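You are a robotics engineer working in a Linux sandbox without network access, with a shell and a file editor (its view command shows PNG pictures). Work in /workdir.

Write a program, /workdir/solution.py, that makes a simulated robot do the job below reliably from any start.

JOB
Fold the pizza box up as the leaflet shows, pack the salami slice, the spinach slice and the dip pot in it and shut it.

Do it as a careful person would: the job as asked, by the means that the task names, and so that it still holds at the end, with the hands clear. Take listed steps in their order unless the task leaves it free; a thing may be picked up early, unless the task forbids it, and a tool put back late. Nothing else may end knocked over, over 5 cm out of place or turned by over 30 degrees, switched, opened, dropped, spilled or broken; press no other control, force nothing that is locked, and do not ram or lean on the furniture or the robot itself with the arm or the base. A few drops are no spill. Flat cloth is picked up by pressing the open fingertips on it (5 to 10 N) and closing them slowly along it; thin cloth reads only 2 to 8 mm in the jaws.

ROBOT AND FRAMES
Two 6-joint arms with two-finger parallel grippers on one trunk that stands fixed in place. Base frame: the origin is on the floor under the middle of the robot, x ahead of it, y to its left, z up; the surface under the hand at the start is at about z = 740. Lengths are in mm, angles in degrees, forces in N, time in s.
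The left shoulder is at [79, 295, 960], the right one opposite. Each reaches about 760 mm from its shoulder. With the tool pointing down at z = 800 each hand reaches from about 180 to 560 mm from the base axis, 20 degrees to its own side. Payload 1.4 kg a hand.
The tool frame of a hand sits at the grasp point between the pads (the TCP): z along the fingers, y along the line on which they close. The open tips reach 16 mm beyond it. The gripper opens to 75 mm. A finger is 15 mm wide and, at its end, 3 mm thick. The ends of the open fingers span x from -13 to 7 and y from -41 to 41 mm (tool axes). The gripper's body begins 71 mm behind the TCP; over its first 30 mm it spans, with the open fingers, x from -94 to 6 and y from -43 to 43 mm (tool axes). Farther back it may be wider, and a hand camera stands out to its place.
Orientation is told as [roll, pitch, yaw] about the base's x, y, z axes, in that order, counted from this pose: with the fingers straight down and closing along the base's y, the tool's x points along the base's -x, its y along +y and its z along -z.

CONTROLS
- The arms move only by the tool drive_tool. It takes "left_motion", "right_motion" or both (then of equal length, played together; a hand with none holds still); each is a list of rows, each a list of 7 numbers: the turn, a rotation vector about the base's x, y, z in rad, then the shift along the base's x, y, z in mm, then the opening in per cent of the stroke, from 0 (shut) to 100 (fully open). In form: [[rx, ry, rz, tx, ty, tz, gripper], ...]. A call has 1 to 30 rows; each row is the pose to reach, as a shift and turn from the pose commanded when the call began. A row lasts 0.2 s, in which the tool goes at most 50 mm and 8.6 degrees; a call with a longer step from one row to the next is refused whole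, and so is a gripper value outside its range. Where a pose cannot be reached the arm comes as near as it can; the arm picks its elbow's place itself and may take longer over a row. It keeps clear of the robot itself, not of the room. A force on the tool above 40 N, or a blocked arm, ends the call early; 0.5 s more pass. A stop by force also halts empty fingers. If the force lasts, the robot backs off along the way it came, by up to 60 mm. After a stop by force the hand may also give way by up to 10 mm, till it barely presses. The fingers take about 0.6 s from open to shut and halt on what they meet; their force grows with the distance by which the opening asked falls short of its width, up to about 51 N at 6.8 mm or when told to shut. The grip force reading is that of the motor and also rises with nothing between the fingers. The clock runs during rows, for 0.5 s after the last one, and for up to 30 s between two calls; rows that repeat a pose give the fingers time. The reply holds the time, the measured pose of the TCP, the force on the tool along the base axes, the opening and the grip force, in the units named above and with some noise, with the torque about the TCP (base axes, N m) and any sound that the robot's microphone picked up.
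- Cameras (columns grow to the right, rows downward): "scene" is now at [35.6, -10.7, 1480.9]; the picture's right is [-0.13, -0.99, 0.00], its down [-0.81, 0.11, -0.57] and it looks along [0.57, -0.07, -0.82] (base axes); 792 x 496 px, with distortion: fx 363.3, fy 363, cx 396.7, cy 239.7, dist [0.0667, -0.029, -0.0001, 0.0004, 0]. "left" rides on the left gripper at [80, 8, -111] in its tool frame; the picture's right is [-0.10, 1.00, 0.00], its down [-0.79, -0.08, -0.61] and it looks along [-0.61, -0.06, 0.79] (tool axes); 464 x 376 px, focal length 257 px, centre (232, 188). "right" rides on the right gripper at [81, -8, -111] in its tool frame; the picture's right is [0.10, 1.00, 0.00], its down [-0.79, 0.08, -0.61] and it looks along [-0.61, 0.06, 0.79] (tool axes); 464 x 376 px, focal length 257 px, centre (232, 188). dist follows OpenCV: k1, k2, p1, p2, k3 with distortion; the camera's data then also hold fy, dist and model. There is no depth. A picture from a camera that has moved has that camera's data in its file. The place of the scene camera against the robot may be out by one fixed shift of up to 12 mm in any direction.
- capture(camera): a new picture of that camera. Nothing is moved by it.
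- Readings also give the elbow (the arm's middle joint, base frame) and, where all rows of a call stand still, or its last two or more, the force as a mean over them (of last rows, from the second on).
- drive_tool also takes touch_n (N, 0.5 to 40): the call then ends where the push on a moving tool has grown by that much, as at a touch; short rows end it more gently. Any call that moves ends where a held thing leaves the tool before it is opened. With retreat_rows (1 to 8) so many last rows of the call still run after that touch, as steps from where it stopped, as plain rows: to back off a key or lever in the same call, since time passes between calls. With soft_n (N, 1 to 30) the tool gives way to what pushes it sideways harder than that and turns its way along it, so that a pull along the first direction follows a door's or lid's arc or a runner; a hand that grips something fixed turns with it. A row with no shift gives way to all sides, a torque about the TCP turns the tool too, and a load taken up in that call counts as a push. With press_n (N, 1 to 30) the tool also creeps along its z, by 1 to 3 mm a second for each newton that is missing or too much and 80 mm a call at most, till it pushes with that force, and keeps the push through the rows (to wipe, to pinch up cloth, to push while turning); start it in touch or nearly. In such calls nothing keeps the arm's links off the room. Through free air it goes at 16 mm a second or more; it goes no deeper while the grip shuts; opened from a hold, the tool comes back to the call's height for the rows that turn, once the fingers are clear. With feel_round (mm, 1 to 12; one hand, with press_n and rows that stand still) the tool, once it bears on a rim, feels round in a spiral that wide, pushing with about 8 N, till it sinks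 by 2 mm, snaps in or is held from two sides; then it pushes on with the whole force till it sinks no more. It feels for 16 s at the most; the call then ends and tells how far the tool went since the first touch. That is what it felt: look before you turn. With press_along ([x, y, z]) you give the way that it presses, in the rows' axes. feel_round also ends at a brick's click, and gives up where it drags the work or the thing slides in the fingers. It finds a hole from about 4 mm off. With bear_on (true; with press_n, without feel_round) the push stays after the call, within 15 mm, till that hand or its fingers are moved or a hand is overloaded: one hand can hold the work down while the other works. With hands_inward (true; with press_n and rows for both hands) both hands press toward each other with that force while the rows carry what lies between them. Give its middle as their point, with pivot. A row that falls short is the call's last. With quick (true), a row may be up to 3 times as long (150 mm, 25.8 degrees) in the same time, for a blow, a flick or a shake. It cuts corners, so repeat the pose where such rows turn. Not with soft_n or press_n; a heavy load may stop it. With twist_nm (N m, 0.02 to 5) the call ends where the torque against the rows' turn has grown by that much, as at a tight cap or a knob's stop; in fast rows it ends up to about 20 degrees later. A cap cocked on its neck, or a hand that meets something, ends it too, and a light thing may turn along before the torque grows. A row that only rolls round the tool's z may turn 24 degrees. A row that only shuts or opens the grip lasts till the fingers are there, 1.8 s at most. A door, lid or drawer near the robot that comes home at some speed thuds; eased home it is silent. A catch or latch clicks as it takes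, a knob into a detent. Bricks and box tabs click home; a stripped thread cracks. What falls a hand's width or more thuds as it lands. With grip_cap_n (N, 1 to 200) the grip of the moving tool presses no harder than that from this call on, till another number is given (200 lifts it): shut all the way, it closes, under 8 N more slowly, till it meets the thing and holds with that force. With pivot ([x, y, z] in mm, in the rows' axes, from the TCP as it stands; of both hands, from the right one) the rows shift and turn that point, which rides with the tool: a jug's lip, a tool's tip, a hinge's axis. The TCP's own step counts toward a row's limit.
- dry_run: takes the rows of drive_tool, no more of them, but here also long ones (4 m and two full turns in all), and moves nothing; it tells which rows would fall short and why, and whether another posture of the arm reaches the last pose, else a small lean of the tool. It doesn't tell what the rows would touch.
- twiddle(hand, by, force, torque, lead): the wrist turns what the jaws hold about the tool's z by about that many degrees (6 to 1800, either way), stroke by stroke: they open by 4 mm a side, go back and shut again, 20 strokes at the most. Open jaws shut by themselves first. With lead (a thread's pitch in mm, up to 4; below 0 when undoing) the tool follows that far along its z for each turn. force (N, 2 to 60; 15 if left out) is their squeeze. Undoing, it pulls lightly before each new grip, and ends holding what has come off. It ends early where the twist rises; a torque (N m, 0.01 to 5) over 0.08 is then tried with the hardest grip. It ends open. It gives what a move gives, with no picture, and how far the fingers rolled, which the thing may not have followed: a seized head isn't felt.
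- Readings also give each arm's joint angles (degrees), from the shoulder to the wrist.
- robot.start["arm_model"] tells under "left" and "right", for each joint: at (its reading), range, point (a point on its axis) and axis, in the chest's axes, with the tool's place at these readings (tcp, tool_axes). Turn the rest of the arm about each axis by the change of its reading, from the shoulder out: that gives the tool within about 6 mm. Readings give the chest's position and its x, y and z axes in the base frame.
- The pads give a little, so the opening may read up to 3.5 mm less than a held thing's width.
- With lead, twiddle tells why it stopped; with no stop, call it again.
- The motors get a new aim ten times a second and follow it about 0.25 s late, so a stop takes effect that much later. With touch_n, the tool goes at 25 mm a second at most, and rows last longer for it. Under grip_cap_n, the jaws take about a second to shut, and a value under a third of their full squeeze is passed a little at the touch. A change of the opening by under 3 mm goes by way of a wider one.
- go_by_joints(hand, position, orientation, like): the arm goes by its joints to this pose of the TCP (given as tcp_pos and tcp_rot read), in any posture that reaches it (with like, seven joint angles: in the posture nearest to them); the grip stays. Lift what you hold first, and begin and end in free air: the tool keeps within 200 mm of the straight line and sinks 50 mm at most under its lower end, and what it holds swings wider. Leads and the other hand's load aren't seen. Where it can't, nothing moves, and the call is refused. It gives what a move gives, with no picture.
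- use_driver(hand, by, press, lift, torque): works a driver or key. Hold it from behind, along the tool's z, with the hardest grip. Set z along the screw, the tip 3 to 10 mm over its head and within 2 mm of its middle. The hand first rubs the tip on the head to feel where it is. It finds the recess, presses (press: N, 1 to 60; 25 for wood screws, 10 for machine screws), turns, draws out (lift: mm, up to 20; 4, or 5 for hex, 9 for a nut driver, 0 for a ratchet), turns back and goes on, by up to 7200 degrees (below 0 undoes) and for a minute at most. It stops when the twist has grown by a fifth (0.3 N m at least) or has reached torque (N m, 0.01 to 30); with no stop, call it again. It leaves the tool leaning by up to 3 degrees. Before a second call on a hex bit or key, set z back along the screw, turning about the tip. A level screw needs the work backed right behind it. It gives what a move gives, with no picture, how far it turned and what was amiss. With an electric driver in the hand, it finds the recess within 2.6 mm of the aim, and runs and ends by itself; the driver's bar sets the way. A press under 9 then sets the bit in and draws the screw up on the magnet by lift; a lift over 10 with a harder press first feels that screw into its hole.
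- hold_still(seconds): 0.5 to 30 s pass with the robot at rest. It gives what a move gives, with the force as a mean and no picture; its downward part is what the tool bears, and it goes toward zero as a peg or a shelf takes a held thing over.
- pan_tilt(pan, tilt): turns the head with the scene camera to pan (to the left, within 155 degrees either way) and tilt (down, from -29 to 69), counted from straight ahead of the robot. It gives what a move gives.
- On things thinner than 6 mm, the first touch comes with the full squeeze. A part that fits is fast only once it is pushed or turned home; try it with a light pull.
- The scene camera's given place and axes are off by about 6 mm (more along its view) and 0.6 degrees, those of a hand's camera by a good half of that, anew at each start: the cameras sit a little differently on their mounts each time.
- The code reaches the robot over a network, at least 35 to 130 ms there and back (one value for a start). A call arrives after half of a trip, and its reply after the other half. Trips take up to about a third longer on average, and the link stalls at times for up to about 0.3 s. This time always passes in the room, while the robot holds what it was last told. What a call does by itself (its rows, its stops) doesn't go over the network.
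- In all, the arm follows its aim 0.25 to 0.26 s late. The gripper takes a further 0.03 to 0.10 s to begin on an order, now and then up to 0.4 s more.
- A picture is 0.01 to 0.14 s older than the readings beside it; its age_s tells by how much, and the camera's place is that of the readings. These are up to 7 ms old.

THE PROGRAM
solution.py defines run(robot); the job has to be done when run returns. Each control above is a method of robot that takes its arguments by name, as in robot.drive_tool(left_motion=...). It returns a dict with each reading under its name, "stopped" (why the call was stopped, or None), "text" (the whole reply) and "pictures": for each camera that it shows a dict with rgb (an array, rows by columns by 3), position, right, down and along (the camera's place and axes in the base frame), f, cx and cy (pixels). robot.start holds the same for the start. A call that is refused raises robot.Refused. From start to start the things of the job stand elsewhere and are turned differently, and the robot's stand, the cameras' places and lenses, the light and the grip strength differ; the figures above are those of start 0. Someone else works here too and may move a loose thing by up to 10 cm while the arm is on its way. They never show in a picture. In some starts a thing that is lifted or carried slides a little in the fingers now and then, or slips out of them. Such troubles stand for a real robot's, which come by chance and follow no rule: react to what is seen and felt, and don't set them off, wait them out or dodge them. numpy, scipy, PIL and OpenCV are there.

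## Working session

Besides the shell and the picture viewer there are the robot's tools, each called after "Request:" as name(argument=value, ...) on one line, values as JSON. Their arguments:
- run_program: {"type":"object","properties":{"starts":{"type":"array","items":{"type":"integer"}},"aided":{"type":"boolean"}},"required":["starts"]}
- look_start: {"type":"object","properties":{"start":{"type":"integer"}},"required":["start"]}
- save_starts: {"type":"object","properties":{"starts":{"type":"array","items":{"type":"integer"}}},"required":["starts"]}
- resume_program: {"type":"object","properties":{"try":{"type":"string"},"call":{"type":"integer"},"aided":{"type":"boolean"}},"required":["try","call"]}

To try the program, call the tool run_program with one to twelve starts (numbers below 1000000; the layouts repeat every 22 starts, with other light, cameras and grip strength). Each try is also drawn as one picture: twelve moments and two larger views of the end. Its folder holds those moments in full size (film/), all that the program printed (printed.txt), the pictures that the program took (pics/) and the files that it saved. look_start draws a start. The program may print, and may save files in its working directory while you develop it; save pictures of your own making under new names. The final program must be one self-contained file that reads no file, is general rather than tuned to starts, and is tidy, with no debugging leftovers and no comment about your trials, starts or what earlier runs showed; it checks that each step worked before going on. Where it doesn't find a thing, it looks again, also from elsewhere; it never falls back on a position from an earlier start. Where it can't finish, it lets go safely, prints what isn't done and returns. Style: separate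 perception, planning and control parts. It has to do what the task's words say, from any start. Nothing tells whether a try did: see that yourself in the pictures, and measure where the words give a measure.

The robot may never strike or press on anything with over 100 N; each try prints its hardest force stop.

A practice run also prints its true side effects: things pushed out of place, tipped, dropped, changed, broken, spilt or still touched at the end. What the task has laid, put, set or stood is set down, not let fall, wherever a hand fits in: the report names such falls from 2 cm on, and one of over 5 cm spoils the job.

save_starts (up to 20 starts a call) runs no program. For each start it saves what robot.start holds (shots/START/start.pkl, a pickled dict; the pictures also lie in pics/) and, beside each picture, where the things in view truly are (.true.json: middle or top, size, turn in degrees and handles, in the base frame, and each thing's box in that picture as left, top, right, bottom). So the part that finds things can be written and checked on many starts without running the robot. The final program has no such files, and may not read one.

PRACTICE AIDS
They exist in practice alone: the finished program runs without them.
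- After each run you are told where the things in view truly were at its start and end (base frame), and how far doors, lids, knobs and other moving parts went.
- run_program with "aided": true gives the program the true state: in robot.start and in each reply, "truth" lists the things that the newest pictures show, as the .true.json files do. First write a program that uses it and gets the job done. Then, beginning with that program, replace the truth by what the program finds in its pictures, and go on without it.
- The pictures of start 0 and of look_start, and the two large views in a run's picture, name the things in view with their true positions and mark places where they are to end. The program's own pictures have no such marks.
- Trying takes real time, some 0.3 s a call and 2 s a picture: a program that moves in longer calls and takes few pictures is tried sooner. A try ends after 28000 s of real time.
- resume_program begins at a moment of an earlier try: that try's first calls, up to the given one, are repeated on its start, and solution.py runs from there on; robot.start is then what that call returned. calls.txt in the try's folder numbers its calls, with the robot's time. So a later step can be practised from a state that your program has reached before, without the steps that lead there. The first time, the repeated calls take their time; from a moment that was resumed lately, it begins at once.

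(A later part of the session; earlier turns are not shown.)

```bash
cd /workdir; ls; ls src dev; cat src/a_geom.py
```

```text
dev
pics
runs
shots
solution.py
src
start0
dev:
cal0.py
col0.py
e1.py
e2.py
e3.py
e4.py
e5.py
e6.py
e7.py
e8.py
fit0.py
k0.py
k1.py
k2.py
lg
mk
mock.py
mont.py
tap.py
util.py
x0.py
x1.py
x2.py

src:
a_geom.py
c_plan.py
d_ctrl.py
"""Folds a pizza box from its flat blank, packs two slices and a dip pot in it and shuts it.

Parts: geometry and models, perception, planning, control, and the job itself.
Lengths are in mm, angles in degrees, forces in N. Poses are 4 x 4 matrices.
The box frame lies on the table under the middle of the box's floor:
x to the box's right, y toward the lid, z up.
"""
import itertools
from dataclasses import dataclass, field, replace

import cv2
import numpy as np
from scipy.optimize import least_squares
from scipy.spatial.transform import Rotation

# =====================================================================================
# Geometry and models
# =====================================================================================

X, Y, UP = np.eye(3)
NOWHERE = np.zeros(3)
HANDS = ("left", "right")
TABLE = 740.0


def sind(angle):
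    return np.sin(np.radians(angle))


def cosd(angle):
    return np.cos(np.radians(angle))


def atand(rise, run):
    return np.degrees(np.arctan2(rise, run))


def unit(vector):
    vector = np.asarray(vector, float)
    return vector / np.linalg.norm(vector, axis=-1, keepdims=True)


def turn(axis, angle):
    """Rotation matrix about an axis; an array of angles gives an array of matrices."""
    cross = np.cross(np.eye(3), unit(axis))
    angle = np.asarray(angle, float)[..., None, None]
    return np.eye(3) + sind(angle) * cross + (1 - cosd(angle)) * (cross @ cross)


def from_vector(degrees):
    return Rotation.from_rotvec(degrees, degrees=True).as_matrix()


def to_vector(matrix):
    return Rotation.from_matrix(matrix).as_rotvec(degrees=True)


def frame(z, x):
    """Axes with the given z, and x as near as may be to the given one."""
    z, x = unit(z), np.asarray(x, float)
    x = unit(x - z * (x @ z))
    return np.column_stack([x, np.cross(z, x), z])


def pose(axes, place):
    axes, place = np.asarray(axes), np.asarray(place)
    result = np.zeros(np.broadcast_shapes(axes.shape[:-2], place.shape[:-1]) + (4, 4))
    result[..., :3, :3], result[..., :3, 3], result[..., 3, 3] = axes, place, 1
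    return result


def shift(vector):
    return pose(np.eye(3), vector)


def on_table(x, y, yaw, height=0.0):
    return pose(turn(UP, yaw), [x, y, TABLE + height])


def yaw_of(matrix):
    return atand(matrix[1, 0], matrix[0, 0])


def carry(where, points):
    """Points given in a frame, in the axes in which that frame is given."""
    return np.asarray(points, float) @ where[:3, :3].T + where[:3, 3]


invert = np.linalg.inv
STROKE = 75.0
TIP = shift([0, 0, 16.0])


def hand_balls(side):
    """Balls that cover a hand: x, y, z from between the fingertips, radius, share of the gap in y."""
    finger = [(0, 1, -8, 6), (-9, 3, -26, 9), (-4, 6, -50, 11), (-30, 6, -50, 13),
              (-6, 11, -74, 14), (-40, 11, -72, 14), (-78, 11, -76, 15)]
    balls = [(x, s * y, z, r, s / 2) for x, y, z, r in finger for s in (-1, 1)]
    balls += [(x, y, -96, 14, 0) for x in (-84, -44, -5) for y in (-29, 0, 29)]
    balls += [(-44, 0, z, 32, 0) for z in (-128, -160, -192)]
    balls += [(88, 8 * side, -133, 20, 0), (25, 3 * side, -137, 9, 0), (52, 5 * side, -137, 9, 0)]
    return np.array(balls, float)


class Arm:
    """One arm's kinematics. Poses are those of the point between the fingertips."""

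    LOW = np.array([-148, -88, 22, -88, 2, -118.0])
    HIGH = np.array([173, 118, 175, 88, 178, 118.0])
    STIFFNESS = np.radians([80, 80, 80, 10, 10, 10.0]) * 1000
    UPPER, FORE, BEND, WRIST = 264.0, 252.24, 13.76, 74.1
    HAND = np.array([43.9, 0, 182.3])

    def __init__(self, name):
        self.name = name
        self.side = 1.0 if name == "left" else -1.0
        self.base = np.array([60, 300 * self.side, 960.0])
        self.offsets = np.zeros(6)
        self.shape = hand_balls(self.side)
        self.radii = np.r_[self.shape[:, 3], 33, 33, 30, [37] * 10]

    def chain(self, q):
        """The tip's pose, and a point on each joint's axis and that axis, at joint angles q."""
        q, s = np.asarray(q, float), self.side
        swing = turn(UP, -s * q[..., 0])
        upper, fore, wrist = (swing @ turn(Y, q[..., 1:k].sum(-1)) for k in (2, 3, 4))
        hand = wrist @ turn(X, -s * (q[..., 4] - 90)) @ turn(UP, -s * q[..., 5])
        shoulder = self.base + 20 * swing[..., 0]
        elbow = shoulder + self.UPPER * upper[..., 2]
        pitch = elbow + fore @ np.array([-60, 0, 245.0])
        yaw = pitch + self.WRIST * wrist[..., 2]
        points = np.stack([self.base + 0 * shoulder, shoulder, elbow, pitch, yaw, yaw], -2)
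        axes = np.stack([-s * swing[..., 2], *[swing[..., 1]] * 3, -s * wrist[..., 0], -s * hand[..., 2]], -2)
        return pose(hand, yaw + hand @ self.HAND), points, axes

    def forward(self, q):
        return self.chain(q)[0]

    def joints(self, tip):
        """Joint angles for a tip pose; beyond reach the elbow comes out below its range."""
        s, axes = self.side, tip[..., :3, :3]
        centre = tip[..., :3, 3] - axes @ self.HAND - self.base
        swing = atand(centre[..., 1], centre[..., 0])
        axes = turn(UP, -swing) @ axes
        pitch = atand(axes[..., 0, 2], axes[..., 2, 2]) % 360
        lean = np.degrees(np.arcsin(np.clip(axes[..., 1, 2], -1, 1)))
        axes = turn(X, lean) @ turn(Y, -pitch) @ axes
        roll = atand(axes[..., 1, 0], axes[..., 0, 0])
        out = np.hypot(centre[..., 0], centre[..., 1]) - 20 - self.WRIST * sind(pitch)
        rise = centre[..., 2] - self.WRIST * cosd(pitch)
        stretch = (out ** 2 + rise ** 2 - self.UPPER ** 2 - self.FORE ** 2) / (2 * self.UPPER * self.FORE)
        bend = np.degrees(np.arccos(np.clip(stretch, -1, 1)))
        lift = atand(out, rise) - atand(self.FORE * sind(bend), self.UPPER + self.FORE * cosd(bend))
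        elbow = bend + self.BEND - 40 * np.maximum(stretch - 1, 0)
        return np.stack([-s * swing, lift, elbow, pitch - lift - elbow, 90 + s * lean, -s * roll], -1)

    def slack(self, q):
        """Degrees left to the nearest end of a joint's range."""
        return np.minimum(q - self.LOW, self.HIGH - q).min(-1)

    def aim(self, q, force, point):
        """The angles to ask of the soft joints so that, standing at q, they exert a force at a point."""
        _, points, axes = self.chain(q)
        levers = np.cross(axes, point[..., None, :] - points)
        return q - self.offsets + (levers * force[..., None, :]).sum(-1) / self.STIFFNESS

    def balls(self, q, gap):
        """Middles of the balls (of size self.radii) that cover hand, wrist and forearm."""
        tip, points, axes = self.chain(q)
        local = self.shape[:, :3] + np.asarray(gap, float)[..., None, None] * self.shape[:, 4:] * Y
        hand = local @ np.swapaxes(tip[..., :3, :3], -1, -2) + tip[..., None, :3, 3]
        elbow, pitch, yaw = (points[..., k, :] for k in (2, 3, 4))
        rest = [yaw + self.side * d * axes[..., 4, :] for d in (45, 75, 0)]
        rest += [pitch + d * axes[..., 3, :] for d in (-12, 12)]
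        rest += [pitch + t * (elbow - pitch) for t in np.linspace(0.13, 1, 8)]
        return np.concatenate([hand, np.stack(rest, -2)], -2)


ARMS = {name: Arm(name) for name in HANDS}
CARD = 3.0


@dataclass
class Panel:
    """A panel of the flat blank: its crease's middle, the way out from it, and its outline."""
    parent: str
    crease: tuple
    out: tuple
    outline: list


def blank():
    def whole(half):
        return half + [(-x, y) for x, y in half[::-1]]

    panels = {
        "floor": Panel("", (0, 0), (1, 0), whole([(91.5, -96.5), (91.5, 96.5)])),
        "front wall": Panel("floor", (0, -96.5), (0, -1), whole([(93, -145.5), (93, -96.5)])),
        "wall top": Panel("front wall", (0, -145.5), (0, -1), whole([(89, -152.5), (89, -145.5)])),
        "inner wall": Panel("wall top", (0, -152.5), (0, -1), whole(
            [(33, -199.5), (33, -202.3), (68, -202.3), (68, -199.5), (86, -199.5), (89, -152.5)])),
        "back wall": Panel("floor", (0, 96.5), (0, 1), whole([(91.5, 96.5), (91.5, 145.5)])),
        "lid": Panel("back wall", (0, 145.5), (0, 1), whole([(87, 145.5), (87, 329)])),
        "lid flap": Panel("lid", (0, 329), (0, 1), whole([(82, 329), (71, 369)])),
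    }
    for name, s in (("right", 1), ("left", -1)):
        def mirror(*points):
            return [(s * x, y) for x, y in points][::s]

        side = name + " side"
        panels[side] = Panel("floor", (s * 91.5, 0), (s, 0), mirror(
            (91.5, -93.5), (141, -93.5), (141, 93.5), (91.5, 93.5)))
        panels[name + " front ear"] = Panel(side, (s * 116, -93.5), (0, -1), mirror(
            (94, -93.5), (94, -153.5), (128, -153.5), (139.3, -133), (139.3, -93.5)))
        panels[name + " back ear"] = Panel(side, (s * 116, 93.5), (0, 1), mirror(
            (94, 93.5), (139.3, 93.5), (139.3, 128), (128, 148.5), (94, 148.5)))
        panels[name + " lid wing"] = Panel("lid", (s * 87, 250), (s, 0), mirror(
            (87, 148), (100, 154), (112, 167), (121, 181), (128, 196), (128, 308), (87, 322)))
    return panels


PANELS = blank()
```

```bash
cd /workdir; cat src/c_plan.py src/d_ctrl.py
```

```text
# =====================================================================================
# Planning
# =====================================================================================

@dataclass
class Key:
    """A moment of a hand's way: where a fingertip is (finger -1 or 1 along the tool's y,
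    0 for the middle), the tool's axes, the gap, and the force that this tip exerts."""
    point: np.ndarray
    axes: np.ndarray
    gap: float
    force: np.ndarray = field(default_factory=NOWHERE.copy)
    finger: int = 0
    shut: bool = False

    def tip(self):
        return pose(self.axes, self.point - self.axes[:, 1] * self.finger * self.gap / 2)

    def placed(self, where):
        axes = where[:3, :3]
        return replace(self, point=carry(where, self.point), axes=axes @ self.axes, force=axes @ self.force)

    def moved(self, by, **changes):
        return replace(self, point=self.point + by, **changes)

    def but(self, **changes):
        return replace(self, **changes)


class Flap:
    """How one hand stands up a panel that lies flat on the table, in the box frame.

    The hand straddles the panel and leans about the crease. `slide` picks the place along
    the crease, `facing` the side of the camera and `tilt` a slant along the crease."""

    PRESS, LEAN, SPRING = 17.0, 52.0, 430.0

    def __init__(self, name, facing, tilt, slide):
        panel = PANELS[name]
        self.out = np.array([*panel.out, 0.0])
        self.axis = np.cross(self.out, UP)
        self.origin = np.array([*panel.crease, CARD / 2]) + slide * self.axis
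        self.length = 47.0 if name == "inner wall" else np.max((np.array(panel.outline) - panel.crease) @ panel.out)
        self.upright = frame(-UP * cosd(tilt) - facing * self.axis * sind(tilt), facing * self.axis)
        self.outer = int(np.sign(self.upright[:, 1] @ self.out))

    def key(self, radius, angle, lean, gap, down=0.0, finger=0, off=0.0, shut=False):
        """A tip `radius` from the crease on the panel raised by `angle`, `off` its middle plane."""
        point = self.origin + turn(self.axis, angle) @ (radius * self.out + off * UP)
        return Key(point, turn(self.axis, lean) @ self.upright, gap, -down * UP, finger * self.outer, shut)

    def reach(self):
        """Sets the inner tip on the crease and the outer tip on the table beyond the panel's edge."""
        touch = self.key(-2, 0, -4, self.length + 7, 0, -1, CARD / 2)
        return [touch.moved(75 * UP), touch.moved(8 * UP), touch, touch.but(force=-self.PRESS * UP)]

    def crimp(self, leans):
        """With the outer pad on the edge, the panel follows the lean."""
        keys = [self.key(-1, 0, lean, self.length - 1, self.PRESS, -1, CARD / 2, True) for lean in leans]
        return [key.but(force=key.force - self.out * np.interp(lean, [-3, -1, 15, 30], [0, 3, 3, 0]))
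                for key, lean in zip(keys, leans)]

    def lift(self):
        """Stages of the lean, each with its grip force: the inner tip bears more as the edge rises."""
        return [(self.crimp([-3] * 5), 8), (self.crimp([-1]), 17), (self.crimp([1]), 18), (self.crimp([3, 5]), 21),
                (self.crimp([7, 9, 11, 13, 16, 20, 25, 30, 36, 42, 48]), 23)]

    def regrip(self, rest):
        return self.crimp([rest + 8]) + [self.key(0, 0, lean, self.length + 10, 5, -1, CARD / 2)
                                         for lean in (rest + 4, rest, -3)]

    def stand(self, rest):
        """The edge sticks on the outer pad while the jaws shut, which stands the panel up between them."""
        depth = self.length * sind(rest) - 1
        keys = [self.key(self.length, angle, 0, max(depth * cosd(angle) / sind(angle) - 2, 0), 4, 1, -CARD / 2)
                .moved(-depth * UP) for angle in np.linspace(rest, 90, 9)]
        return keys + [self.pinch(self.length - depth, 90)] * 2

    def pinch(self, radius, angle, down=4.0):
        return self.key(radius, angle, angle - 90, CARD, down, shut=True)

    def bend(self, radius, angle):
        """Leans the pinched panel over, then lets the outer tip press it on to `angle`."""
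        last = min(angle, 90 + self.LEAN)
        keys = [self.pinch(radius, a, 4 + (a - 90) / 6) for a in np.linspace(90, last, 8)[1:]]
        if angle > last:
            height = radius * sind(angle) - CARD / 2 * (cosd(angle) + 1)
            clear = (self.length - radius) * sind(angle - last) + CARD
            gap = max(height / sind(self.LEAN) - 2.5, clear)
            low = self.key(radius, angle, self.LEAN, gap, 18, 1, -CARD / 2)
            keys += [low.but(force=low.force - 2 * self.out)] * 4
        return keys

    def ease(self, radius, rest):
        """Follows the panel back to where it rests."""
        return [self.pinch(radius, a, 3 + max(a - rest, 0) / 6) for a in np.linspace(90 + self.LEAN, rest, 7)]

    def leave(self, radius, rest):
        loose = self.key(radius, rest, max(rest - 90, -9), 24)
        return [loose, loose, loose.moved(45 * UP)]

    def outline(self):
        radius = self.length - 16
        return self.reach()[::2] + self.crimp([22, self.LEAN]) + self.bend(radius, 160)[-5::4]


def pointing(heading, tilt, roll):
    """Tool axes: fingers down, slanted by `tilt` toward `heading`; at no roll the camera trails."""
    return turn(UP, heading) @ turn(Y, -tilt) @ np.diag([-1.0, 1, -1]) @ turn(UP, roll)


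def finger_reach(axes, way, depth):
    """How far shut fingers stand out from their tip along a level direction, within `depth` above it."""
    edges = np.array([[x, y, -1] for x in (0, -0.8) for y in (-0.17, 0.17)]) @ axes.T
    corners = np.array([[x, y, 0] for x in (6, -6) for y in (-2.5, 2.5)]) @ axes.T
    upper = corners + edges * (depth - corners[:, 2:]) / np.maximum(edges[:, 2:], 0.3)
    return (np.vstack([corners, upper]) @ way).max()


def sweep_ear(name, axes, angles, side_angle, push):
    """Shut fingers, used as a peg, lead an ear through `angles`; a negative push leads it back."""
    sx, sy = np.sign(PANELS[name].crease)
    lean = turn(Y, sx * (90 - side_angle))
    keys = []
    for angle in angles:
        along = lean @ [-sx * sind(angle), sy * cosd(angle), 0]
        normal = np.array([-sx * cosd(angle), -sy * sind(angle), 0]) * np.sign(push)
        point = [91.5 * sx, 93.5 * sy, CARD / 2] + lean @ (30 * UP) + 40 * along
        keys.append(Key(point - normal * (CARD / 2 + finger_reach(axes, normal, 18)), axes, 0, abs(push) * normal))
    return keys


BEAM = np.array([[-65, -405, 798], [160, 405, 893.0]])


def box_distance(points, low, high):
    outside = np.maximum(low - points, points - high)
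    return np.linalg.norm(np.maximum(outside, 0), axis=-1) + np.minimum(outside.max(-1), 0)


class Room:
    """What the arms have to keep clear of."""

    def __init__(self):
        self.leaflet = None

    def trunk(self, balls):
        distance = box_distance(balls, *BEAM)
        for arm in ARMS.values():
            distance = np.minimum(distance, box_distance(balls, arm.base - [10, 10, 70], arm.base + 10) - 45)
        return distance

    def fixtures(self, balls):
        """The leaflet is a wedge behind its foot line."""
        x, y, z = np.moveaxis(carry(invert(self.leaflet), balls), -1, 0)
        faces = np.stack([z * sind(20) - y * cosd(20), z - 265, np.abs(x) - 210], -1)
        return np.linalg.norm(np.maximum(faces, 0), axis=-1) + np.minimum(faces.max(-1), 0)

    def margin(self, arm, q, gap, aim=None, other=None):
        """The least of the joints' slack in degrees and half the clearance in mm, for each posture."""
        balls = arm.balls(q, gap)
        clear = np.minimum(self.trunk(balls), self.fixtures(balls) - 10) - arm.radii
        clear[..., 6:] = np.minimum(clear[..., 6:], (balls[..., 2] - TABLE - arm.radii)[..., 6:] * 2)
        aim = q - arm.offsets if aim is None else aim
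        clear = np.minimum(clear, self.trunk(arm.balls(aim, gap)) - arm.radii)
        if other is not None:
            apart = np.linalg.norm(balls[..., None, :] - other, axis=-1) - arm.radii
            clear = np.minimum(clear, apart.min(-1) - arm.radii - 10)
        return np.minimum(np.minimum(arm.slack(aim), arm.slack(q - arm.offsets)), clear.min(-1) / 2)

    def rate(self, arm, keys, where, other=None):
        """The margin along a way given in the frame `where` (or in each of an array of frames)."""
        where = where[..., None, :, :]
        q = arm.joints(where @ np.array([key.tip() for key in keys]))
        forces = (where[..., :3, :3] @ np.array([key.force for key in keys])[..., None])[..., 0]
        points = (where @ np.array([[*key.point, 1] for key in keys])[..., None])[..., :3, 0]
        margin = self.margin(arm, q, [key.gap for key in keys], arm.aim(q, forces, points), other).min(-1)
        return np.where(np.abs(np.diff(q[..., 5], axis=-1)).max(-1, initial=0) > 120, -50, margin)

    def route(self, arm, start, goal, gap, other, things):
        """A way by the joints through free air, above `things` (points) and clear of the other arm."""
        def margins(q):
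            balls = arm.balls(q, gap)
            over = balls[..., 2] - TABLE - 45
            if len(things):
                over = np.minimum(over, np.linalg.norm(balls[..., None, :] - things, axis=-1).min(-1) - 8)
            return np.minimum(self.margin(arm, q, gap, other=other), (over - arm.radii).min(-1) / 2)

        def fill(corners):
            legs = []
            for a, b in zip(corners, corners[1:]):
                tips = arm.forward(np.linspace(a, b, 9))
                way = np.linalg.norm(np.diff(tips[:, :3, 3], axis=0), axis=1).max() * 8
                spin = np.linalg.norm(to_vector(tips[1:, :3, :3] @ np.swapaxes(tips[:-1, :3, :3], 1, 2)), axis=1).max() * 8
                legs.append(np.linspace(a, b, int(max(way / 30, spin / 7)) + 2)[1:])
            return np.vstack(legs)

        def raised(q, by):
            return q + np.array([0, -0.6, -0.4, min(1, (80 - q[3]) / by), 0, 0]) * by

        enough = min(8, margins(np.array([start, goal])).min() - 0.5)
        middle = (start + goal) / 2
        detours = [[], [raised(middle, 10)], [raised(start, 12), raised(goal, 12)],
                   [raised(start, 30), raised(goal, 30)], [raised(start, 15), PARKED, raised(goal, 15)]]
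        dice = np.random.default_rng(0)
        detours += [[raised(middle, 20) + dice.normal(0, 20, 6)] for _ in range(60)]
        best = (-np.inf, None)
        for detour in detours:
            way = fill([start, *detour, goal])
            best = max(best, (margins(way).min(), way), key=lambda pair: pair[0])
            if best[0] >= enough:
                break
        return best[1]


PARKED = np.array([0, -20, 100, 70, 90, 0.0])


# =====================================================================================
# Control
# =====================================================================================

class Trouble(Exception):
    """A move or a step did not go as planned."""


class Driver:
    """Turns keys into the robot's rows and keeps track of what each arm was last told."""

    DOWNWARD = np.diag([-1.0, 1, -1])

    def __init__(self, robot):
        self.robot, self.reply = robot, robot.start
        self.told = {hand: self.reading(hand) for hand in HANDS}
        self.opening = {hand: min(self.gap(hand), STROKE) for hand in HANDS}

    def reading(self, hand):
        axes = Rotation.from_euler("xyz", self.reply[hand + "_tcp_rot"], degrees=True).as_matrix()
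        return pose(axes @ self.DOWNWARD, self.reply[hand + "_tcp_pos"])

    def read_joints(self, hand):
        return ARMS[hand].joints(self.reading(hand) @ TIP)

    def joints(self, hand):
        return self.read_joints(hand) + ARMS[hand].offsets

    def tip(self, hand):
        return ARMS[hand].forward(self.joints(hand))

    def gap(self, hand):
        return self.reply[hand + "_finger_gap"]

    def balls(self, hand):
        return ARMS[hand].balls(self.joints(hand), self.gap(hand))

    def play(self, hand, keys, where, speed=30.0, **options):
        """Moves a hand through keys given in the frame `where`, by at most `speed` mm a row."""
        arm, aims = ARMS[hand], []
        for key in keys:
            key = key.placed(where)
            aims.append((arm.aim(arm.joints(key.tip()), key.force, key.point), 0 if key.shut else key.gap))
        self.follow(hand, aims, speed, **options)

    def follow(self, hand, aims, speed=45.0, **options):
        """Moves a hand through pairs of joint aims and openings."""
        rows, before, opened = [], self.told[hand], self.opening[hand]
        for q, opening in aims:
            goal = ARMS[hand].forward(q) @ invert(TIP)
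            step, spin = goal[:3, 3] - before[:3, 3], to_vector(goal[:3, :3] @ before[:3, :3].T)
            count = int(max(np.linalg.norm(step) / speed, np.linalg.norm(spin) / 8)) + 1
            for t in np.arange(1, count + 1) / count:
                rows.append((pose(from_vector(t * spin) @ before[:3, :3], before[:3, 3] + t * step),
                             opened + t * (opening - opened)))
            before, opened = goal, opening
        for first in range(0, len(rows), 30):
            self.send(hand, rows[first:first + 30], options)

    def send(self, hand, rows, options):
        start = self.told[hand]
        motion = [[*np.radians(to_vector(goal[:3, :3] @ start[:3, :3].T)), *(goal[:3, 3] - start[:3, 3]),
                   np.clip(100 * opening / STROKE, 0, 100)] for goal, opening in rows]
        try:
            self.reply = self.robot.drive_tool(**{hand + "_motion": np.array(motion).tolist()}, **options)
        except self.robot.Refused as refusal:
            raise Trouble(f"a move of the {hand} hand was refused: {refusal}")
        self.told[hand], self.opening[hand] = rows[-1]
        if self.reply["stopped"] or "out of reach" in self.reply["text"]:
            self.told[hand] = self.reading(hand)
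            raise Trouble(f"the {hand} hand stopped short: {self.reply['stopped'] or 'out of reach'}")

    def grip(self, hand, opening, **options):
        self.send(hand, [(self.told[hand], opening)], options)
```

```bash
cd /workdir; cat dev/tap.py dev/x0.py dev/x1.py dev/mk dev/lg; cat dev/mock.py; cat dev/util.py dev/mont.py
```

```text
# ---------------- dev only ----------------
import pickle
class Tap:
    def __init__(s,r):
        s.r=r;s.start=r.start;s.Refused=r.Refused;s.n=0;s.T={};s.log=[];s.f=open('log.txt','w');s.prev={};s.note(r.start,'start',{})
        global TAP;TAP=s
    def say(s,*a): print(*a,file=s.f,flush=True)
    def box(s):
        t=s.T['pizza box'];return on_table(*t['centre'][:2],t['yaw'])
    def angle(s,n): return s.T[n]['now']
    def note(s,o,name,k):
        for t in o.get('truth') or []: s.T[t['name'].replace('pizza box ','')]=t
        if 'left_tcp_pos' in o: s.o=o
        s.log.append(dict(n=s.n,o={k:v for k,v in s.o.items() if k not in('pictures','truth')},T=dict(s.T)))
        out=[s.n]
        for h in HANDS:
            if h+'_motion' in k:
                out+=[h[0],'g%.0f/%.0f'%(o[h+'_finger_gap'],o[h+'_gripper_force'])]
                if 'pizza box' in s.T:
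                    B=invert(s.box());d=Driver.__new__(Driver);d.reply=o
                    out+=['F%d,%d,%d'%tuple((B[:3,:3]@o[h+'_wrist_force']).round()),'@%d,%d,%d'%tuple((B@d.tip(h))[:3,3].round())]
        for n,t in s.T.items():
            v='%.0f'%t['now'] if 'now' in t else '%d,%d,%d'%(*t['centre'][:2],t['yaw'])+('/%d'%t['tilt'] if t.get('tilt') else '') if n=='pizza box' else None
            if v in('-0','1','-1'): v='0'
            if v and s.prev.get(n,'0')!=v: out.append(''.join(w[0] for w in n.split())+'='+v)
            s.prev[n]=v
        ex=[l for l in o.get('text','').split('\n') if l and not l.startswith(('left_','right_','clock','chest','head','left joints','right joints'))]
        if name in('drive_tool','hold_still'): out+=ex
        if len(out)>1: s.say(*out)
    def __getattr__(s,name):
        def call(**k):
            o=getattr(s.r,name)(**k);s.n+=1;s.note(o,name,k);return o
        return call
def run(robot):
    t=Tap(robot)
    try: main(t)
    except Trouble as e: t.say('TROUBLE',e)
    finally: pickle.dump(t.log,open('log.pkl','wb'))
class Ex:
    def __init__(s,t):
        s.t=t;s.d=Driver(t);s.room=Room();s.room.leaflet=on_table(605,340,-40)@shift([0,-96,0])
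        ARMS['left'].offsets=np.array([0.54,-0.7,1.5,-2.16,1.68,0.37]);ARMS['right'].offsets=np.array([-1.36,0.55,-1.33,3.6,0.18,-0.88])
    def other(s,h): return s.d.balls('left' if h=='right' else 'right')
    def travel(s,h,q,gap):
        a=ARMS[h];s.d.follow(h,[(x-a.offsets,gap) for x in s.room.route(a,s.d.joints(h),q,gap,s.other(h),[])])
    def to(s,h,key): s.travel(h,ARMS[h].joints(s.t.box()@key.tip()),key.gap)
    def park(s,h): s.travel(h,PARKED,s.d.opening[h])
    def cap(s,*c):
        for x in c: s.t.capture(camera=x)
    def pick(s,n,slides,hands=HANDS):
        r,h,*v=max((int(s.room.rate(ARMS[h],Flap(n,f,ti,sl).outline(),s.t.box()))-abs(ti)*.5-abs(sl)*.15,h,f,ti,sl) for h in hands for f in(1,-1) for ti in(-16,-8,0,8,16) for sl in slides)
        s.t.say(n,r,h,v);return h,Flap(n,*v)
    def raise_(s,h,f):
        d,B=s.d,s.t.box
        s.to(h,f.reach()[0]);d.play(h,f.reach(),B(),15)
        W=B();[d.play(h,k,W,grip_cap_n=c) for k,c in f.lift()]
        d.play(h,f.regrip(19),W)
        d.play(h,f.stand(19),B(),grip_cap_n=200)
        return (invert(B())@d.tip(h))[2,3]-1.5
    def flap(s,n,angle,slides=(-40,0,40),hands=HANDS):
        h,f=s.pick(n,slides,hands);r=s.raise_(h,f);d,W=s.d,s.t.box();rest=.64*(angle-16)
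        d.play(h,f.bend(r,angle),W);s.cap(h);d.play(h,f.ease(r,rest),W);d.play(h,f.leave(r,rest),s.t.box())

    def heading(s,h,p):
        v=invert(s.t.box())[:3,:3]@(carry(s.t.box(),p)-ARMS[h].base);return atand(v[1],v[0])
    def hold(s,h,p,tilt=25,roll=0,F=12):
        k=Key(np.array([*p,3.]),pointing(s.heading(h,[*p,0]),tilt,roll),0,-F*UP);s.held=k
        s.t.say('hold',int(s.room.rate(ARMS[h],[k],s.t.box(),s.other(h))))
        s.to(h,k.moved(80*UP));s.d.play(h,[k.moved(8*UP,force=NOWHERE),k],s.t.box(),15)
    def unhold(s,h): s.d.play(h,[s.held.but(force=NOWHERE),s.held.moved(80*UP,force=NOWHERE)],s.t.box(),20)
    def ear(s,h,n,final):
        B=s.t.box;sa=s.t.angle(PANELS[n].parent);hd=s.heading(h,[*PANELS[n].crease,0]);A=np.linspace(0,final,14)
        r,ti,ro=max((int(s.room.rate(ARMS[h],sweep_ear(n,pointing(hd,ti,ro),A[::3],sa,2),B(),s.other(h)))-abs(ti)*.3-abs(ro)*.03,ti,ro) for ti in(-20,-10,0,10,20,30) for ro in(-80,-40,0,40,80))
        s.t.say(n,r,ti,ro);R=pointing(hd,ti,ro);k=sweep_ear(n,R,[-30],sa,.01)[0]
        s.to(h,k.moved(45*UP));s.d.play(h,[k],B(),15)
        s.d.play(h,sweep_ear(n,R,A[:7],sa,2.5),B(),12);s.cap(h);s.d.play(h,sweep_ear(n,R,[*A[7:],final],sa,2.5),B(),12);s.cap(h)
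        ks=sweep_ear(n,R,np.linspace(final,65,6),sa,.01);s.d.play(h,ks+[ks[-1].moved(45*UP)],B(),15)
def main(t):
    e=Ex(t);e.park('right');e.park('left');e.cap('scene')
    e.flap('right side',142);e.flap('left side',142);e.park('left');e.cap('scene')
    e.hold('right',[-45,30]);e.ear('left','right front ear',160);e.park('left');e.unhold('right');e.park('right')
    e.hold('left',[45,30]);e.ear('right','left front ear',160);e.park('right');e.unhold('left');e.park('left');e.cap('scene')
#!/bin/bash
cd /workdir; cat src/a_geom.py src/c_plan.py src/d_ctrl.py dev/tap.py $(for f in "$@"; do echo dev/$f.py; done) > solution.py
#!/usr/bin/env python3
import sys,glob
R=sorted(glob.glob('/workdir/runs/*'))[-1] if len(sys.argv)<2 or sys.argv[1]=='-' else glob.glob(f'/workdir/runs/{int(sys.argv[1]):03d}_*')[0]
print(R);print(open(R+'/log.txt').read())
"""offline kinematic check: python3 mock.py START | python3 mock.py RUNNO CALL"""
import sys,os,runpy,pickle,glob,numpy as np
sys.path.insert(0,'/workdir/dev')
from k0 import Rt,rpy,Ro,margin,HANDS
from util import truth
class Mock:
    class Refused(Exception): pass
    def __init__(s,st): s.start=st;s.o=dict(st);s.n=0
    def out(s): s.n+=1;s.o=dict(s.o,text='',stopped=None);return s.o
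    def drive_tool(s,**k):
        for h in HANDS:
            if h+'_motion' in k:
                p,R=np.array(s.o[h+'_tcp_pos']),Rt(s.o[h+'_tcp_rot']);s.o=dict(s.o)
                m=min(margin(h,p+r[3:6],Ro.from_rotvec(r[:3]).as_matrix()@R) for r in k[h+'_motion']);r=k[h+'_motion'][-1]
                if m<0: print(s.n+1,'UNREACHABLE',h,m)
                s.o[h+'_tcp_pos']=list(p+r[3:6]);s.o[h+'_tcp_rot']=list(rpy(Ro.from_rotvec(r[:3]).as_matrix()@R));s.o[h+'_finger_gap']=r[6]*.75
        return s.out()
    def capture(s,camera): return dict(s.out(),pictures={camera:None})
    def __getattr__(s,n): return lambda **k:s.out()
if len(sys.argv)==2:
    i=int(sys.argv[1]);st=pickle.load(open(f'/workdir/shots/{i}/start.pkl','rb'));st['truth']=list(truth(i).values())
else:
    L=pickle.load(open(glob.glob(f'/workdir/runs/{int(sys.argv[1]):03d}_*')[0]+'/log.pkl','rb'));e=L[int(sys.argv[2])];st=dict(e['o'],text='',truth=list(e['T'].values()))
os.chdir('/tmp');runpy.run_path('/workdir/solution.py')['run'](Mock(st))
print(*[l for l in open('log.txt') if not l[0].isdigit()],'mock done')
import json,pickle,numpy as np,cv2
from PIL import Image
def loadpic(f):
    f=f.replace('.png','').replace('.json','')
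    c=json.load(open(f+'.json'));c['rgb']=np.array(Image.open(f+'.png').convert('RGB'));return c
def proj(c,P):
    R=np.array([c['right'],c['down'],c['along']]);q=(np.asarray(P,float)-c['position'])@R.T
    x,y=q[...,0]/q[...,2],q[...,1]/q[...,2]
    if c.get('dist') is not None:
        k1,k2,p1,p2,k3=c['dist'];r=x*x+y*y;g=1+k1*r+k2*r*r+k3*r**3
        x,y=x*g+2*p1*x*y+p2*(r+2*x*x),y*g+p1*(r+2*y*y)+2*p2*x*y
    return np.stack([c['f']*x+c['cx'],c.get('fy',c['f'])*y+c['cy']],-1)
def truth(i):
    T={}
    for c in ['scene','left','right']:
        for t in json.load(open(f'/workdir/shots/{i}/pics/000_{c}.true.json'))['things']: T[t['name']]=t
    return T
def rect(c,ctr,yaw,u,v,z=743,s=2.):
    U,V=np.meshgrid(np.arange(u[0],u[1],1/s),np.arange(v[0],v[1],1/s),indexing='ij')
    a=np.radians(yaw);P=np.stack([ctr[0]+U*np.cos(a)-V*np.sin(a),ctr[1]+U*np.sin(a)+V*np.cos(a),0*U+z],-1)
    m=proj(c,P).astype(np.float32)
    return cv2.remap(c['rgb'],m[...,0],m[...,1],cv2.INTER_CUBIC)
import sys
from PIL import Image, ImageDraw
def mont(files,cols,scale,out='/tmp/a.png',crop=None):
    ims=[Image.open(f).convert('RGB') for f in files]
    if crop: ims=[i.crop(crop) if i.width>700 else i for i in ims]
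    ims=[i.resize((int(i.width*scale),int(i.height*scale)),Image.LANCZOS) for i in ims]
    rows=[list(zip(ims,files))[k:k+cols] for k in range(0,len(ims),cols)]
    W=max(sum(i.width for i,_ in r) for r in rows);H=sum(max(i.height for i,_ in r) for r in rows)
    M=Image.new('RGB',(W,H));y=0
    for r in rows:
        x=0
        for i,f in r:
            ImageDraw.Draw(i).text((3,3),f.split('/')[-1][:-4],fill='red');M.paste(i,(x,y));x+=i.width
        y+=max(i.height for i,_ in r)
    M.save(out);print(M.size)
if __name__=='__main__':
    a=sys.argv[1:];crop=None
    if a[0].startswith('c'): crop=tuple(map(int,a.pop(0)[1:].split(',')))
    mont(a[2:],int(a[0]),float(a[1]),crop=crop)
```

```bash
cd /workdir; dev/lg 25; cat dev/fit0.py dev/cal0.py
```

```text
/workdir/runs/025_start2
0 pb=393,113,47
1 r g75/0 F0,2,-2 @-357,-220,324
2 l g75/0 F-1,0,-1 @78,187,325
right side 16.0 left [-1, 0, 0]
4 l g56/0 F-4,7,-1 @117,2,78
5 l g56/0 F0,-4,16 @121,0,-1 pb=392,113,47
6 l g46/10 F1,1,15 @118,0,-1 pb=393,113,47
7 l g46/15 F4,-1,16 @116,0,-1 rs=2
8 l g46/14 F5,0,15 @116,-1,1 pb=392,113,47 rs=4
9 l g46/20 F4,1,16 @115,-1,2 rs=8
10 l g37/19 F1,-3,15 @108,1,21 pb=392,112,47 rs=51
11 l g59/0 F-5,6,5 @119,1,0 pb=393,114,47 rs=17
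12 l g3/12 F1,-2,4 @96,2,33 pb=393,111,46 rs=85
13 l g3/12 F0,2,13 @65,3,21 rbe=-3 rs=139 rfe=-3
14 rbe=-4 rfe=-4
15 l g3/9 F-2,2,2 @98,2,33 rbe=0 rs=81 rfe=0
16 l g24/0 F-1,1,-1 @99,1,75 pb=392,110,46 rs=72
left side 14.0 left [1, 8, 0]
17 l g57/0 F0,-5,0 @-119,1,74
18 l g56/0 F1,2,16 @-122,2,2
19 l g46/11 F-1,0,17 @-115,2,2 pb=390,107,46
20 l g45/14 F-3,0,17 @-114,2,2
21 l g45/16 F-4,-2,17 @-113,2,3 ls=3
22 l g44/20 F-4,0,17 @-113,2,4 ls=7
23 l g43/19 F-3,1,16 @-105,2,20 pb=391,108,46 ls=50
24 l g60/0 F-1,4,6 @-131,2,5 pb=391,108,46/1 ls=8
25 l g5/51 F-2,-1,2 @-123,2,30 pb=409,132,48 ls=40 rs=71
26 l g0/36 F1,-1,0 @-135,7,12 pb=441,180,51 ls=11 stopped in row 6 (left hand): the held thing left the tool; the commanded pose is now the measured one
TROUBLE the left hand stopped short: stopped in row 6 (left hand): the held thing left the tool; the commanded pose is now the measured one

from util import *
from k0 import *
from scipy.ndimage import map_coordinates,gaussian_filter
from scipy.optimize import least_squares
HALF=[(0,-199.5),(33,-199.5),(33,-202),(68,-202),(68,-199.5),(86,-199.5),(89,-152.5),(89,-145.5),(93,-145.5),(94,-153.5),(128,-153.5),(139.5,-133),(139.5,-93.5),(141,-93.5),(141,93.5),(139.5,93.5),(139.5,128),(128,148.5),(94,148.5),(89,149),(100,154),(112,167),(121,181),(128,196),(128,308),(88,322),(88,329),(82,329),(71,369),(0,369)]
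OUT=np.array(HALF+[(-u,v) for u,v in HALF[::-1]],float)
def samples():
    P=[];N=[];I=[]
    for k,(a,b) in enumerate(zip(OUT,np.roll(OUT,-1,0))):
        L=np.linalg.norm(b-a)
        if L<12: continue
        t=(b-a)/L
        for s in np.arange(3,L-2.9,3.): P.append(a+t*s);N.append([t[1],-t[0]]);I.append(k)
    return np.array(P),np.array(N),np.array(I)
SP,SN,SI=samples()
def adj(c,x):
    R=np.array([c['right'],c['down'],c['along']]).T;R=Ro.from_rotvec(np.radians(x[:3])).as_matrix()@R
    d=dict(c);d.update(right=R[:,0],down=R[:,1],along=R[:,2],position=np.array(c['position'])+x[3:]);return d
def fit(c,ctr,yaw):
    im=c['rgb'].astype(np.float32);g=cv2.GaussianBlur(im,(0,0),.7)
    B=rot([0,0,1],yaw);P=np.c_[SP,np.zeros(len(SP))]@B.T+[ctr[0],ctr[1],743];N=np.c_[SN,np.zeros(len(SP))]@B.T
    P=P.copy();near=((c['position']-P)*N).sum(1)>0;P[near,2]=741.5
    x=np.zeros(6)
    for rad in [30,20,10,5,3,3]:
        cc=adj(c,x);p=proj(cc,P);t=proj(cc,P+np.cross([0,0,1],N))-p;t/=np.linalg.norm(t,axis=1)[:,None];n=np.c_[t[:,1],-t[:,0]];n*=np.sign(((proj(cc,P+N)-p)*n).sum(1))[:,None]
        s=np.arange(-rad-3,rad+3.1,.5);q=(p[:,None]+n[:,None]*s[None,:,None]).astype(np.float32)
        pr=cv2.remap(g,q[...,0]-.5,q[...,1]-.5,cv2.INTER_LINEAR,borderValue=(0,0,0))
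        bl=pr[...,2];red=(pr[...,0]-pr[...,2])/(pr.sum(-1)+1)
        sc=(bl[:,5:-7]-bl[:,7:-5])*((red[:,12:]-red[:,:-12])>.08)*(pr[:,:-12,2]>110)
        k=sc.argmax(1);ar=np.arange(len(k));ok=(sc.max(1)>6)&(k>0)&(k<sc.shape[1]-1)&((P-cc['position'])@cc['along']>30);k=np.clip(k,1,sc.shape[1]-2)
        a,b_,d=sc[ar,k-1],sc[ar,k],sc[ar,k+1];off=s[6:-6][k]+.5*np.clip((a-d)/(2*(a-2*b_+d)-1e-6),-.5,.5);m=p+n*off[:,None]
        f=lambda x:np.r_[((proj(adj(c,x),P[ok])-m[ok])*n[ok]).sum(1),x[:3]/5,x[3:]/15]
        r=least_squares(f,x,loss='cauchy',f_scale=max(rad/5,.5));x=r.x
    res=r.fun[:-6];mm=-res/((proj(adj(c,x),P[ok]+N[ok])-proj(adj(c,x),P[ok]))*n[ok]).sum(1)
    return x,ok,res,mm,near
if __name__=='__main__':
    import sys
    L=pickle.load(open(sys.argv[1]+'/log.pkl','rb'));b=[t for t in L[0]['o']['truth'] if t['name']=='pizza box'][0]
    out=[];E=[];ims=[]
    for e in L[13:]:
        for h,c in e['o'].get('pictures',{}).items():
            if h=='scene':continue
            x,ok,res,mm,near=fit(c,b['centre'],b['yaw']);o=e['last'] or e['o']
            p=np.array(o[h+'_tcp_pos']);R=Rt(o[h+'_tcp_rot']);D=Ro.from_rotvec(np.radians(x[:3])).as_matrix()
            tip=p+R[:,2]*16;dt=D@(tip-c['position'])+c['position']+x[3:]-tip
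            print(e['n'],h,ok.sum(),round(np.median(abs(res)),2),'rot',np.round(x[:3],1),'toolax',np.round(R.T@x[:3],1),'tip',np.round(dt,1),np.round(np.delete(o[h+'_joint angles'],2)).astype(int))
            out.append((h,np.delete(o[h+'_joint angles'],2),{k:v for k,v in c.items() if k!='rgb'},x,np.median(abs(res)),ok.sum()))
            if np.median(abs(res))<.6: E+=list(zip(SI[ok],mm,near[ok]));ims.append(rect(adj(c,x)|dict(cx=231.5,cy=187.5),b['centre'],b['yaw'],(-160,160),(-240,400),s=2.4))
    pickle.dump(out,open(sys.argv[1]+'/cal.pkl','wb'))
    E=np.array(E);print([(tuple(OUT[int(k)].astype(int).tolist()),round(float(np.median(E[E[:,0]==k,1])),1)) for k in np.unique(E[:,0])])
    A=np.array(ims,np.float32);A[A.max(-1)<85]=np.nan
    Image.fromarray(np.nan_to_num(np.nanmean(A,0)).astype(np.uint8)).save('/tmp/a.png')
from fit0 import *
import sys
D=pickle.load(open(sys.argv[1]+'/cal.pkl','rb'))
def grav(h,q):
    p,R,P,A=fk(h,q,True)
    ms=[(1.4,(P[1]+P[2])/2,1),(1.0,(P[2]+P[3])/2,2),(.47,(P[3]+P[4])/2,3),(.4,P[4]+R[:,2]*20,4),(.7,P[4]+R[:,2]*75,5)]
    return np.array([sum(np.cross(c-P[j],[0,0,-9.81e-3*m])@A[j] for m,c,l in ms if l>=j) for j in range(6)])
np.set_printoptions(suppress=True,linewidth=200)
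for h in HANDS:
    d=[e for e in D if e[0]==h and e[4]<.28]
    def f(y,w):
        r=[]
        for _,q,c,x,_,_ in d:
            p0,R0_=fk(h,q);Rc=np.array([c['right'],c['down'],c['along']]).T
            mp=R0_.T@(c['position']-p0)+y[6:9];mR=Ro.from_rotvec(np.radians(y[9:12])).as_matrix()@R0_.T@Rc
            dq=y[:6].copy();dq[1:5]+=y[12:16]*grav(h,q)[1:5]
            p,R=fk(h,q+dq);t=adj(c,x);Rtrue=np.array([t['right'],t['down'],t['along']]).T@mR.T
            r.append(np.r_[t['position']-Rtrue@mp-p,np.degrees(Ro.from_matrix(Rtrue@R.T).as_rotvec())*3])
        return np.r_[np.ravel(r),y*w]
    for name,wg in(('nograv',1e3),('grav',.5)):
        w=np.r_[[.3]*6,[.2]*3,[1.]*3,[wg]*4]
        r=least_squares(f,np.zeros(16),args=(w,));e=r.fun[:-16].reshape(-1,6)
        print(h,name,np.round(r.x,2),'rms',np.round(e.std(0)/[1,1,1,3,3,3],2))
```

View /workdir/start0/pics/000_scene.png

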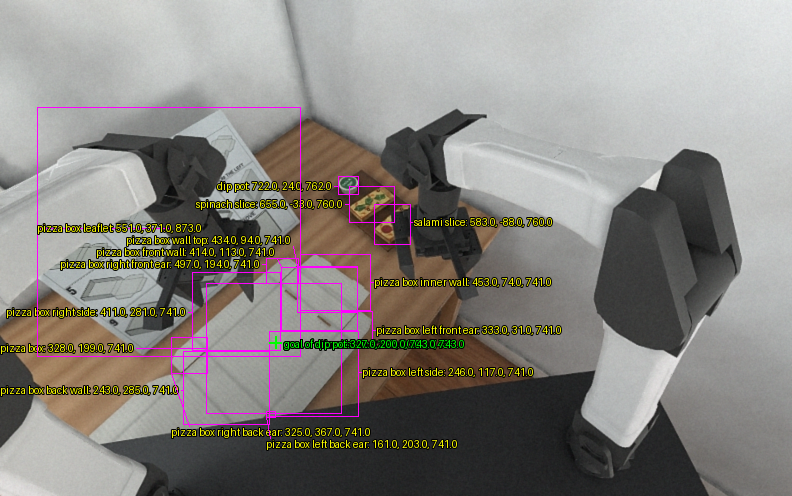

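```bash
cd /workdir; ls runs; ls runs/025_start2 runs/025_start2/film runs/025_start2/pics; cat runs/025_start2/printed.txt | head -30; ls pics; nproc; free -g
```

```text
003_start21
004_start2
005_start2
006_start2
007_start2
008_start2
009_start2
010_start2
011_start2
012_start2
013_start2
014_start2
015_start2
016_start2
017_start2
018_start2
019_start2
020_start2
021_start2
022_start2
023_start2
024_start2
025_start2
runs/025_start2:
calls.txt
film
film.png
log.pkl
log.txt
pics
printed.txt
solution.py

runs/025_start2/film:
00_0s.png
01_5s.png
02_11s.png
03_11s.png
04_17s.png
05_22s.png
06_30s.png
07_37s.png
08_42s.png
09_42s.png
10_47s.png
11_52s.png

runs/025_start2/pics:
000_left.json
000_left.png
000_right.json
000_right.png
000_scene.json
000_scene.png
003_scene.json
003_scene.png
017_left.json
017_left.png
2
               total        used        free      shared  buff/cache   available
Mem:               3           0           3           0           0           3
Swap:              0           0           0
```

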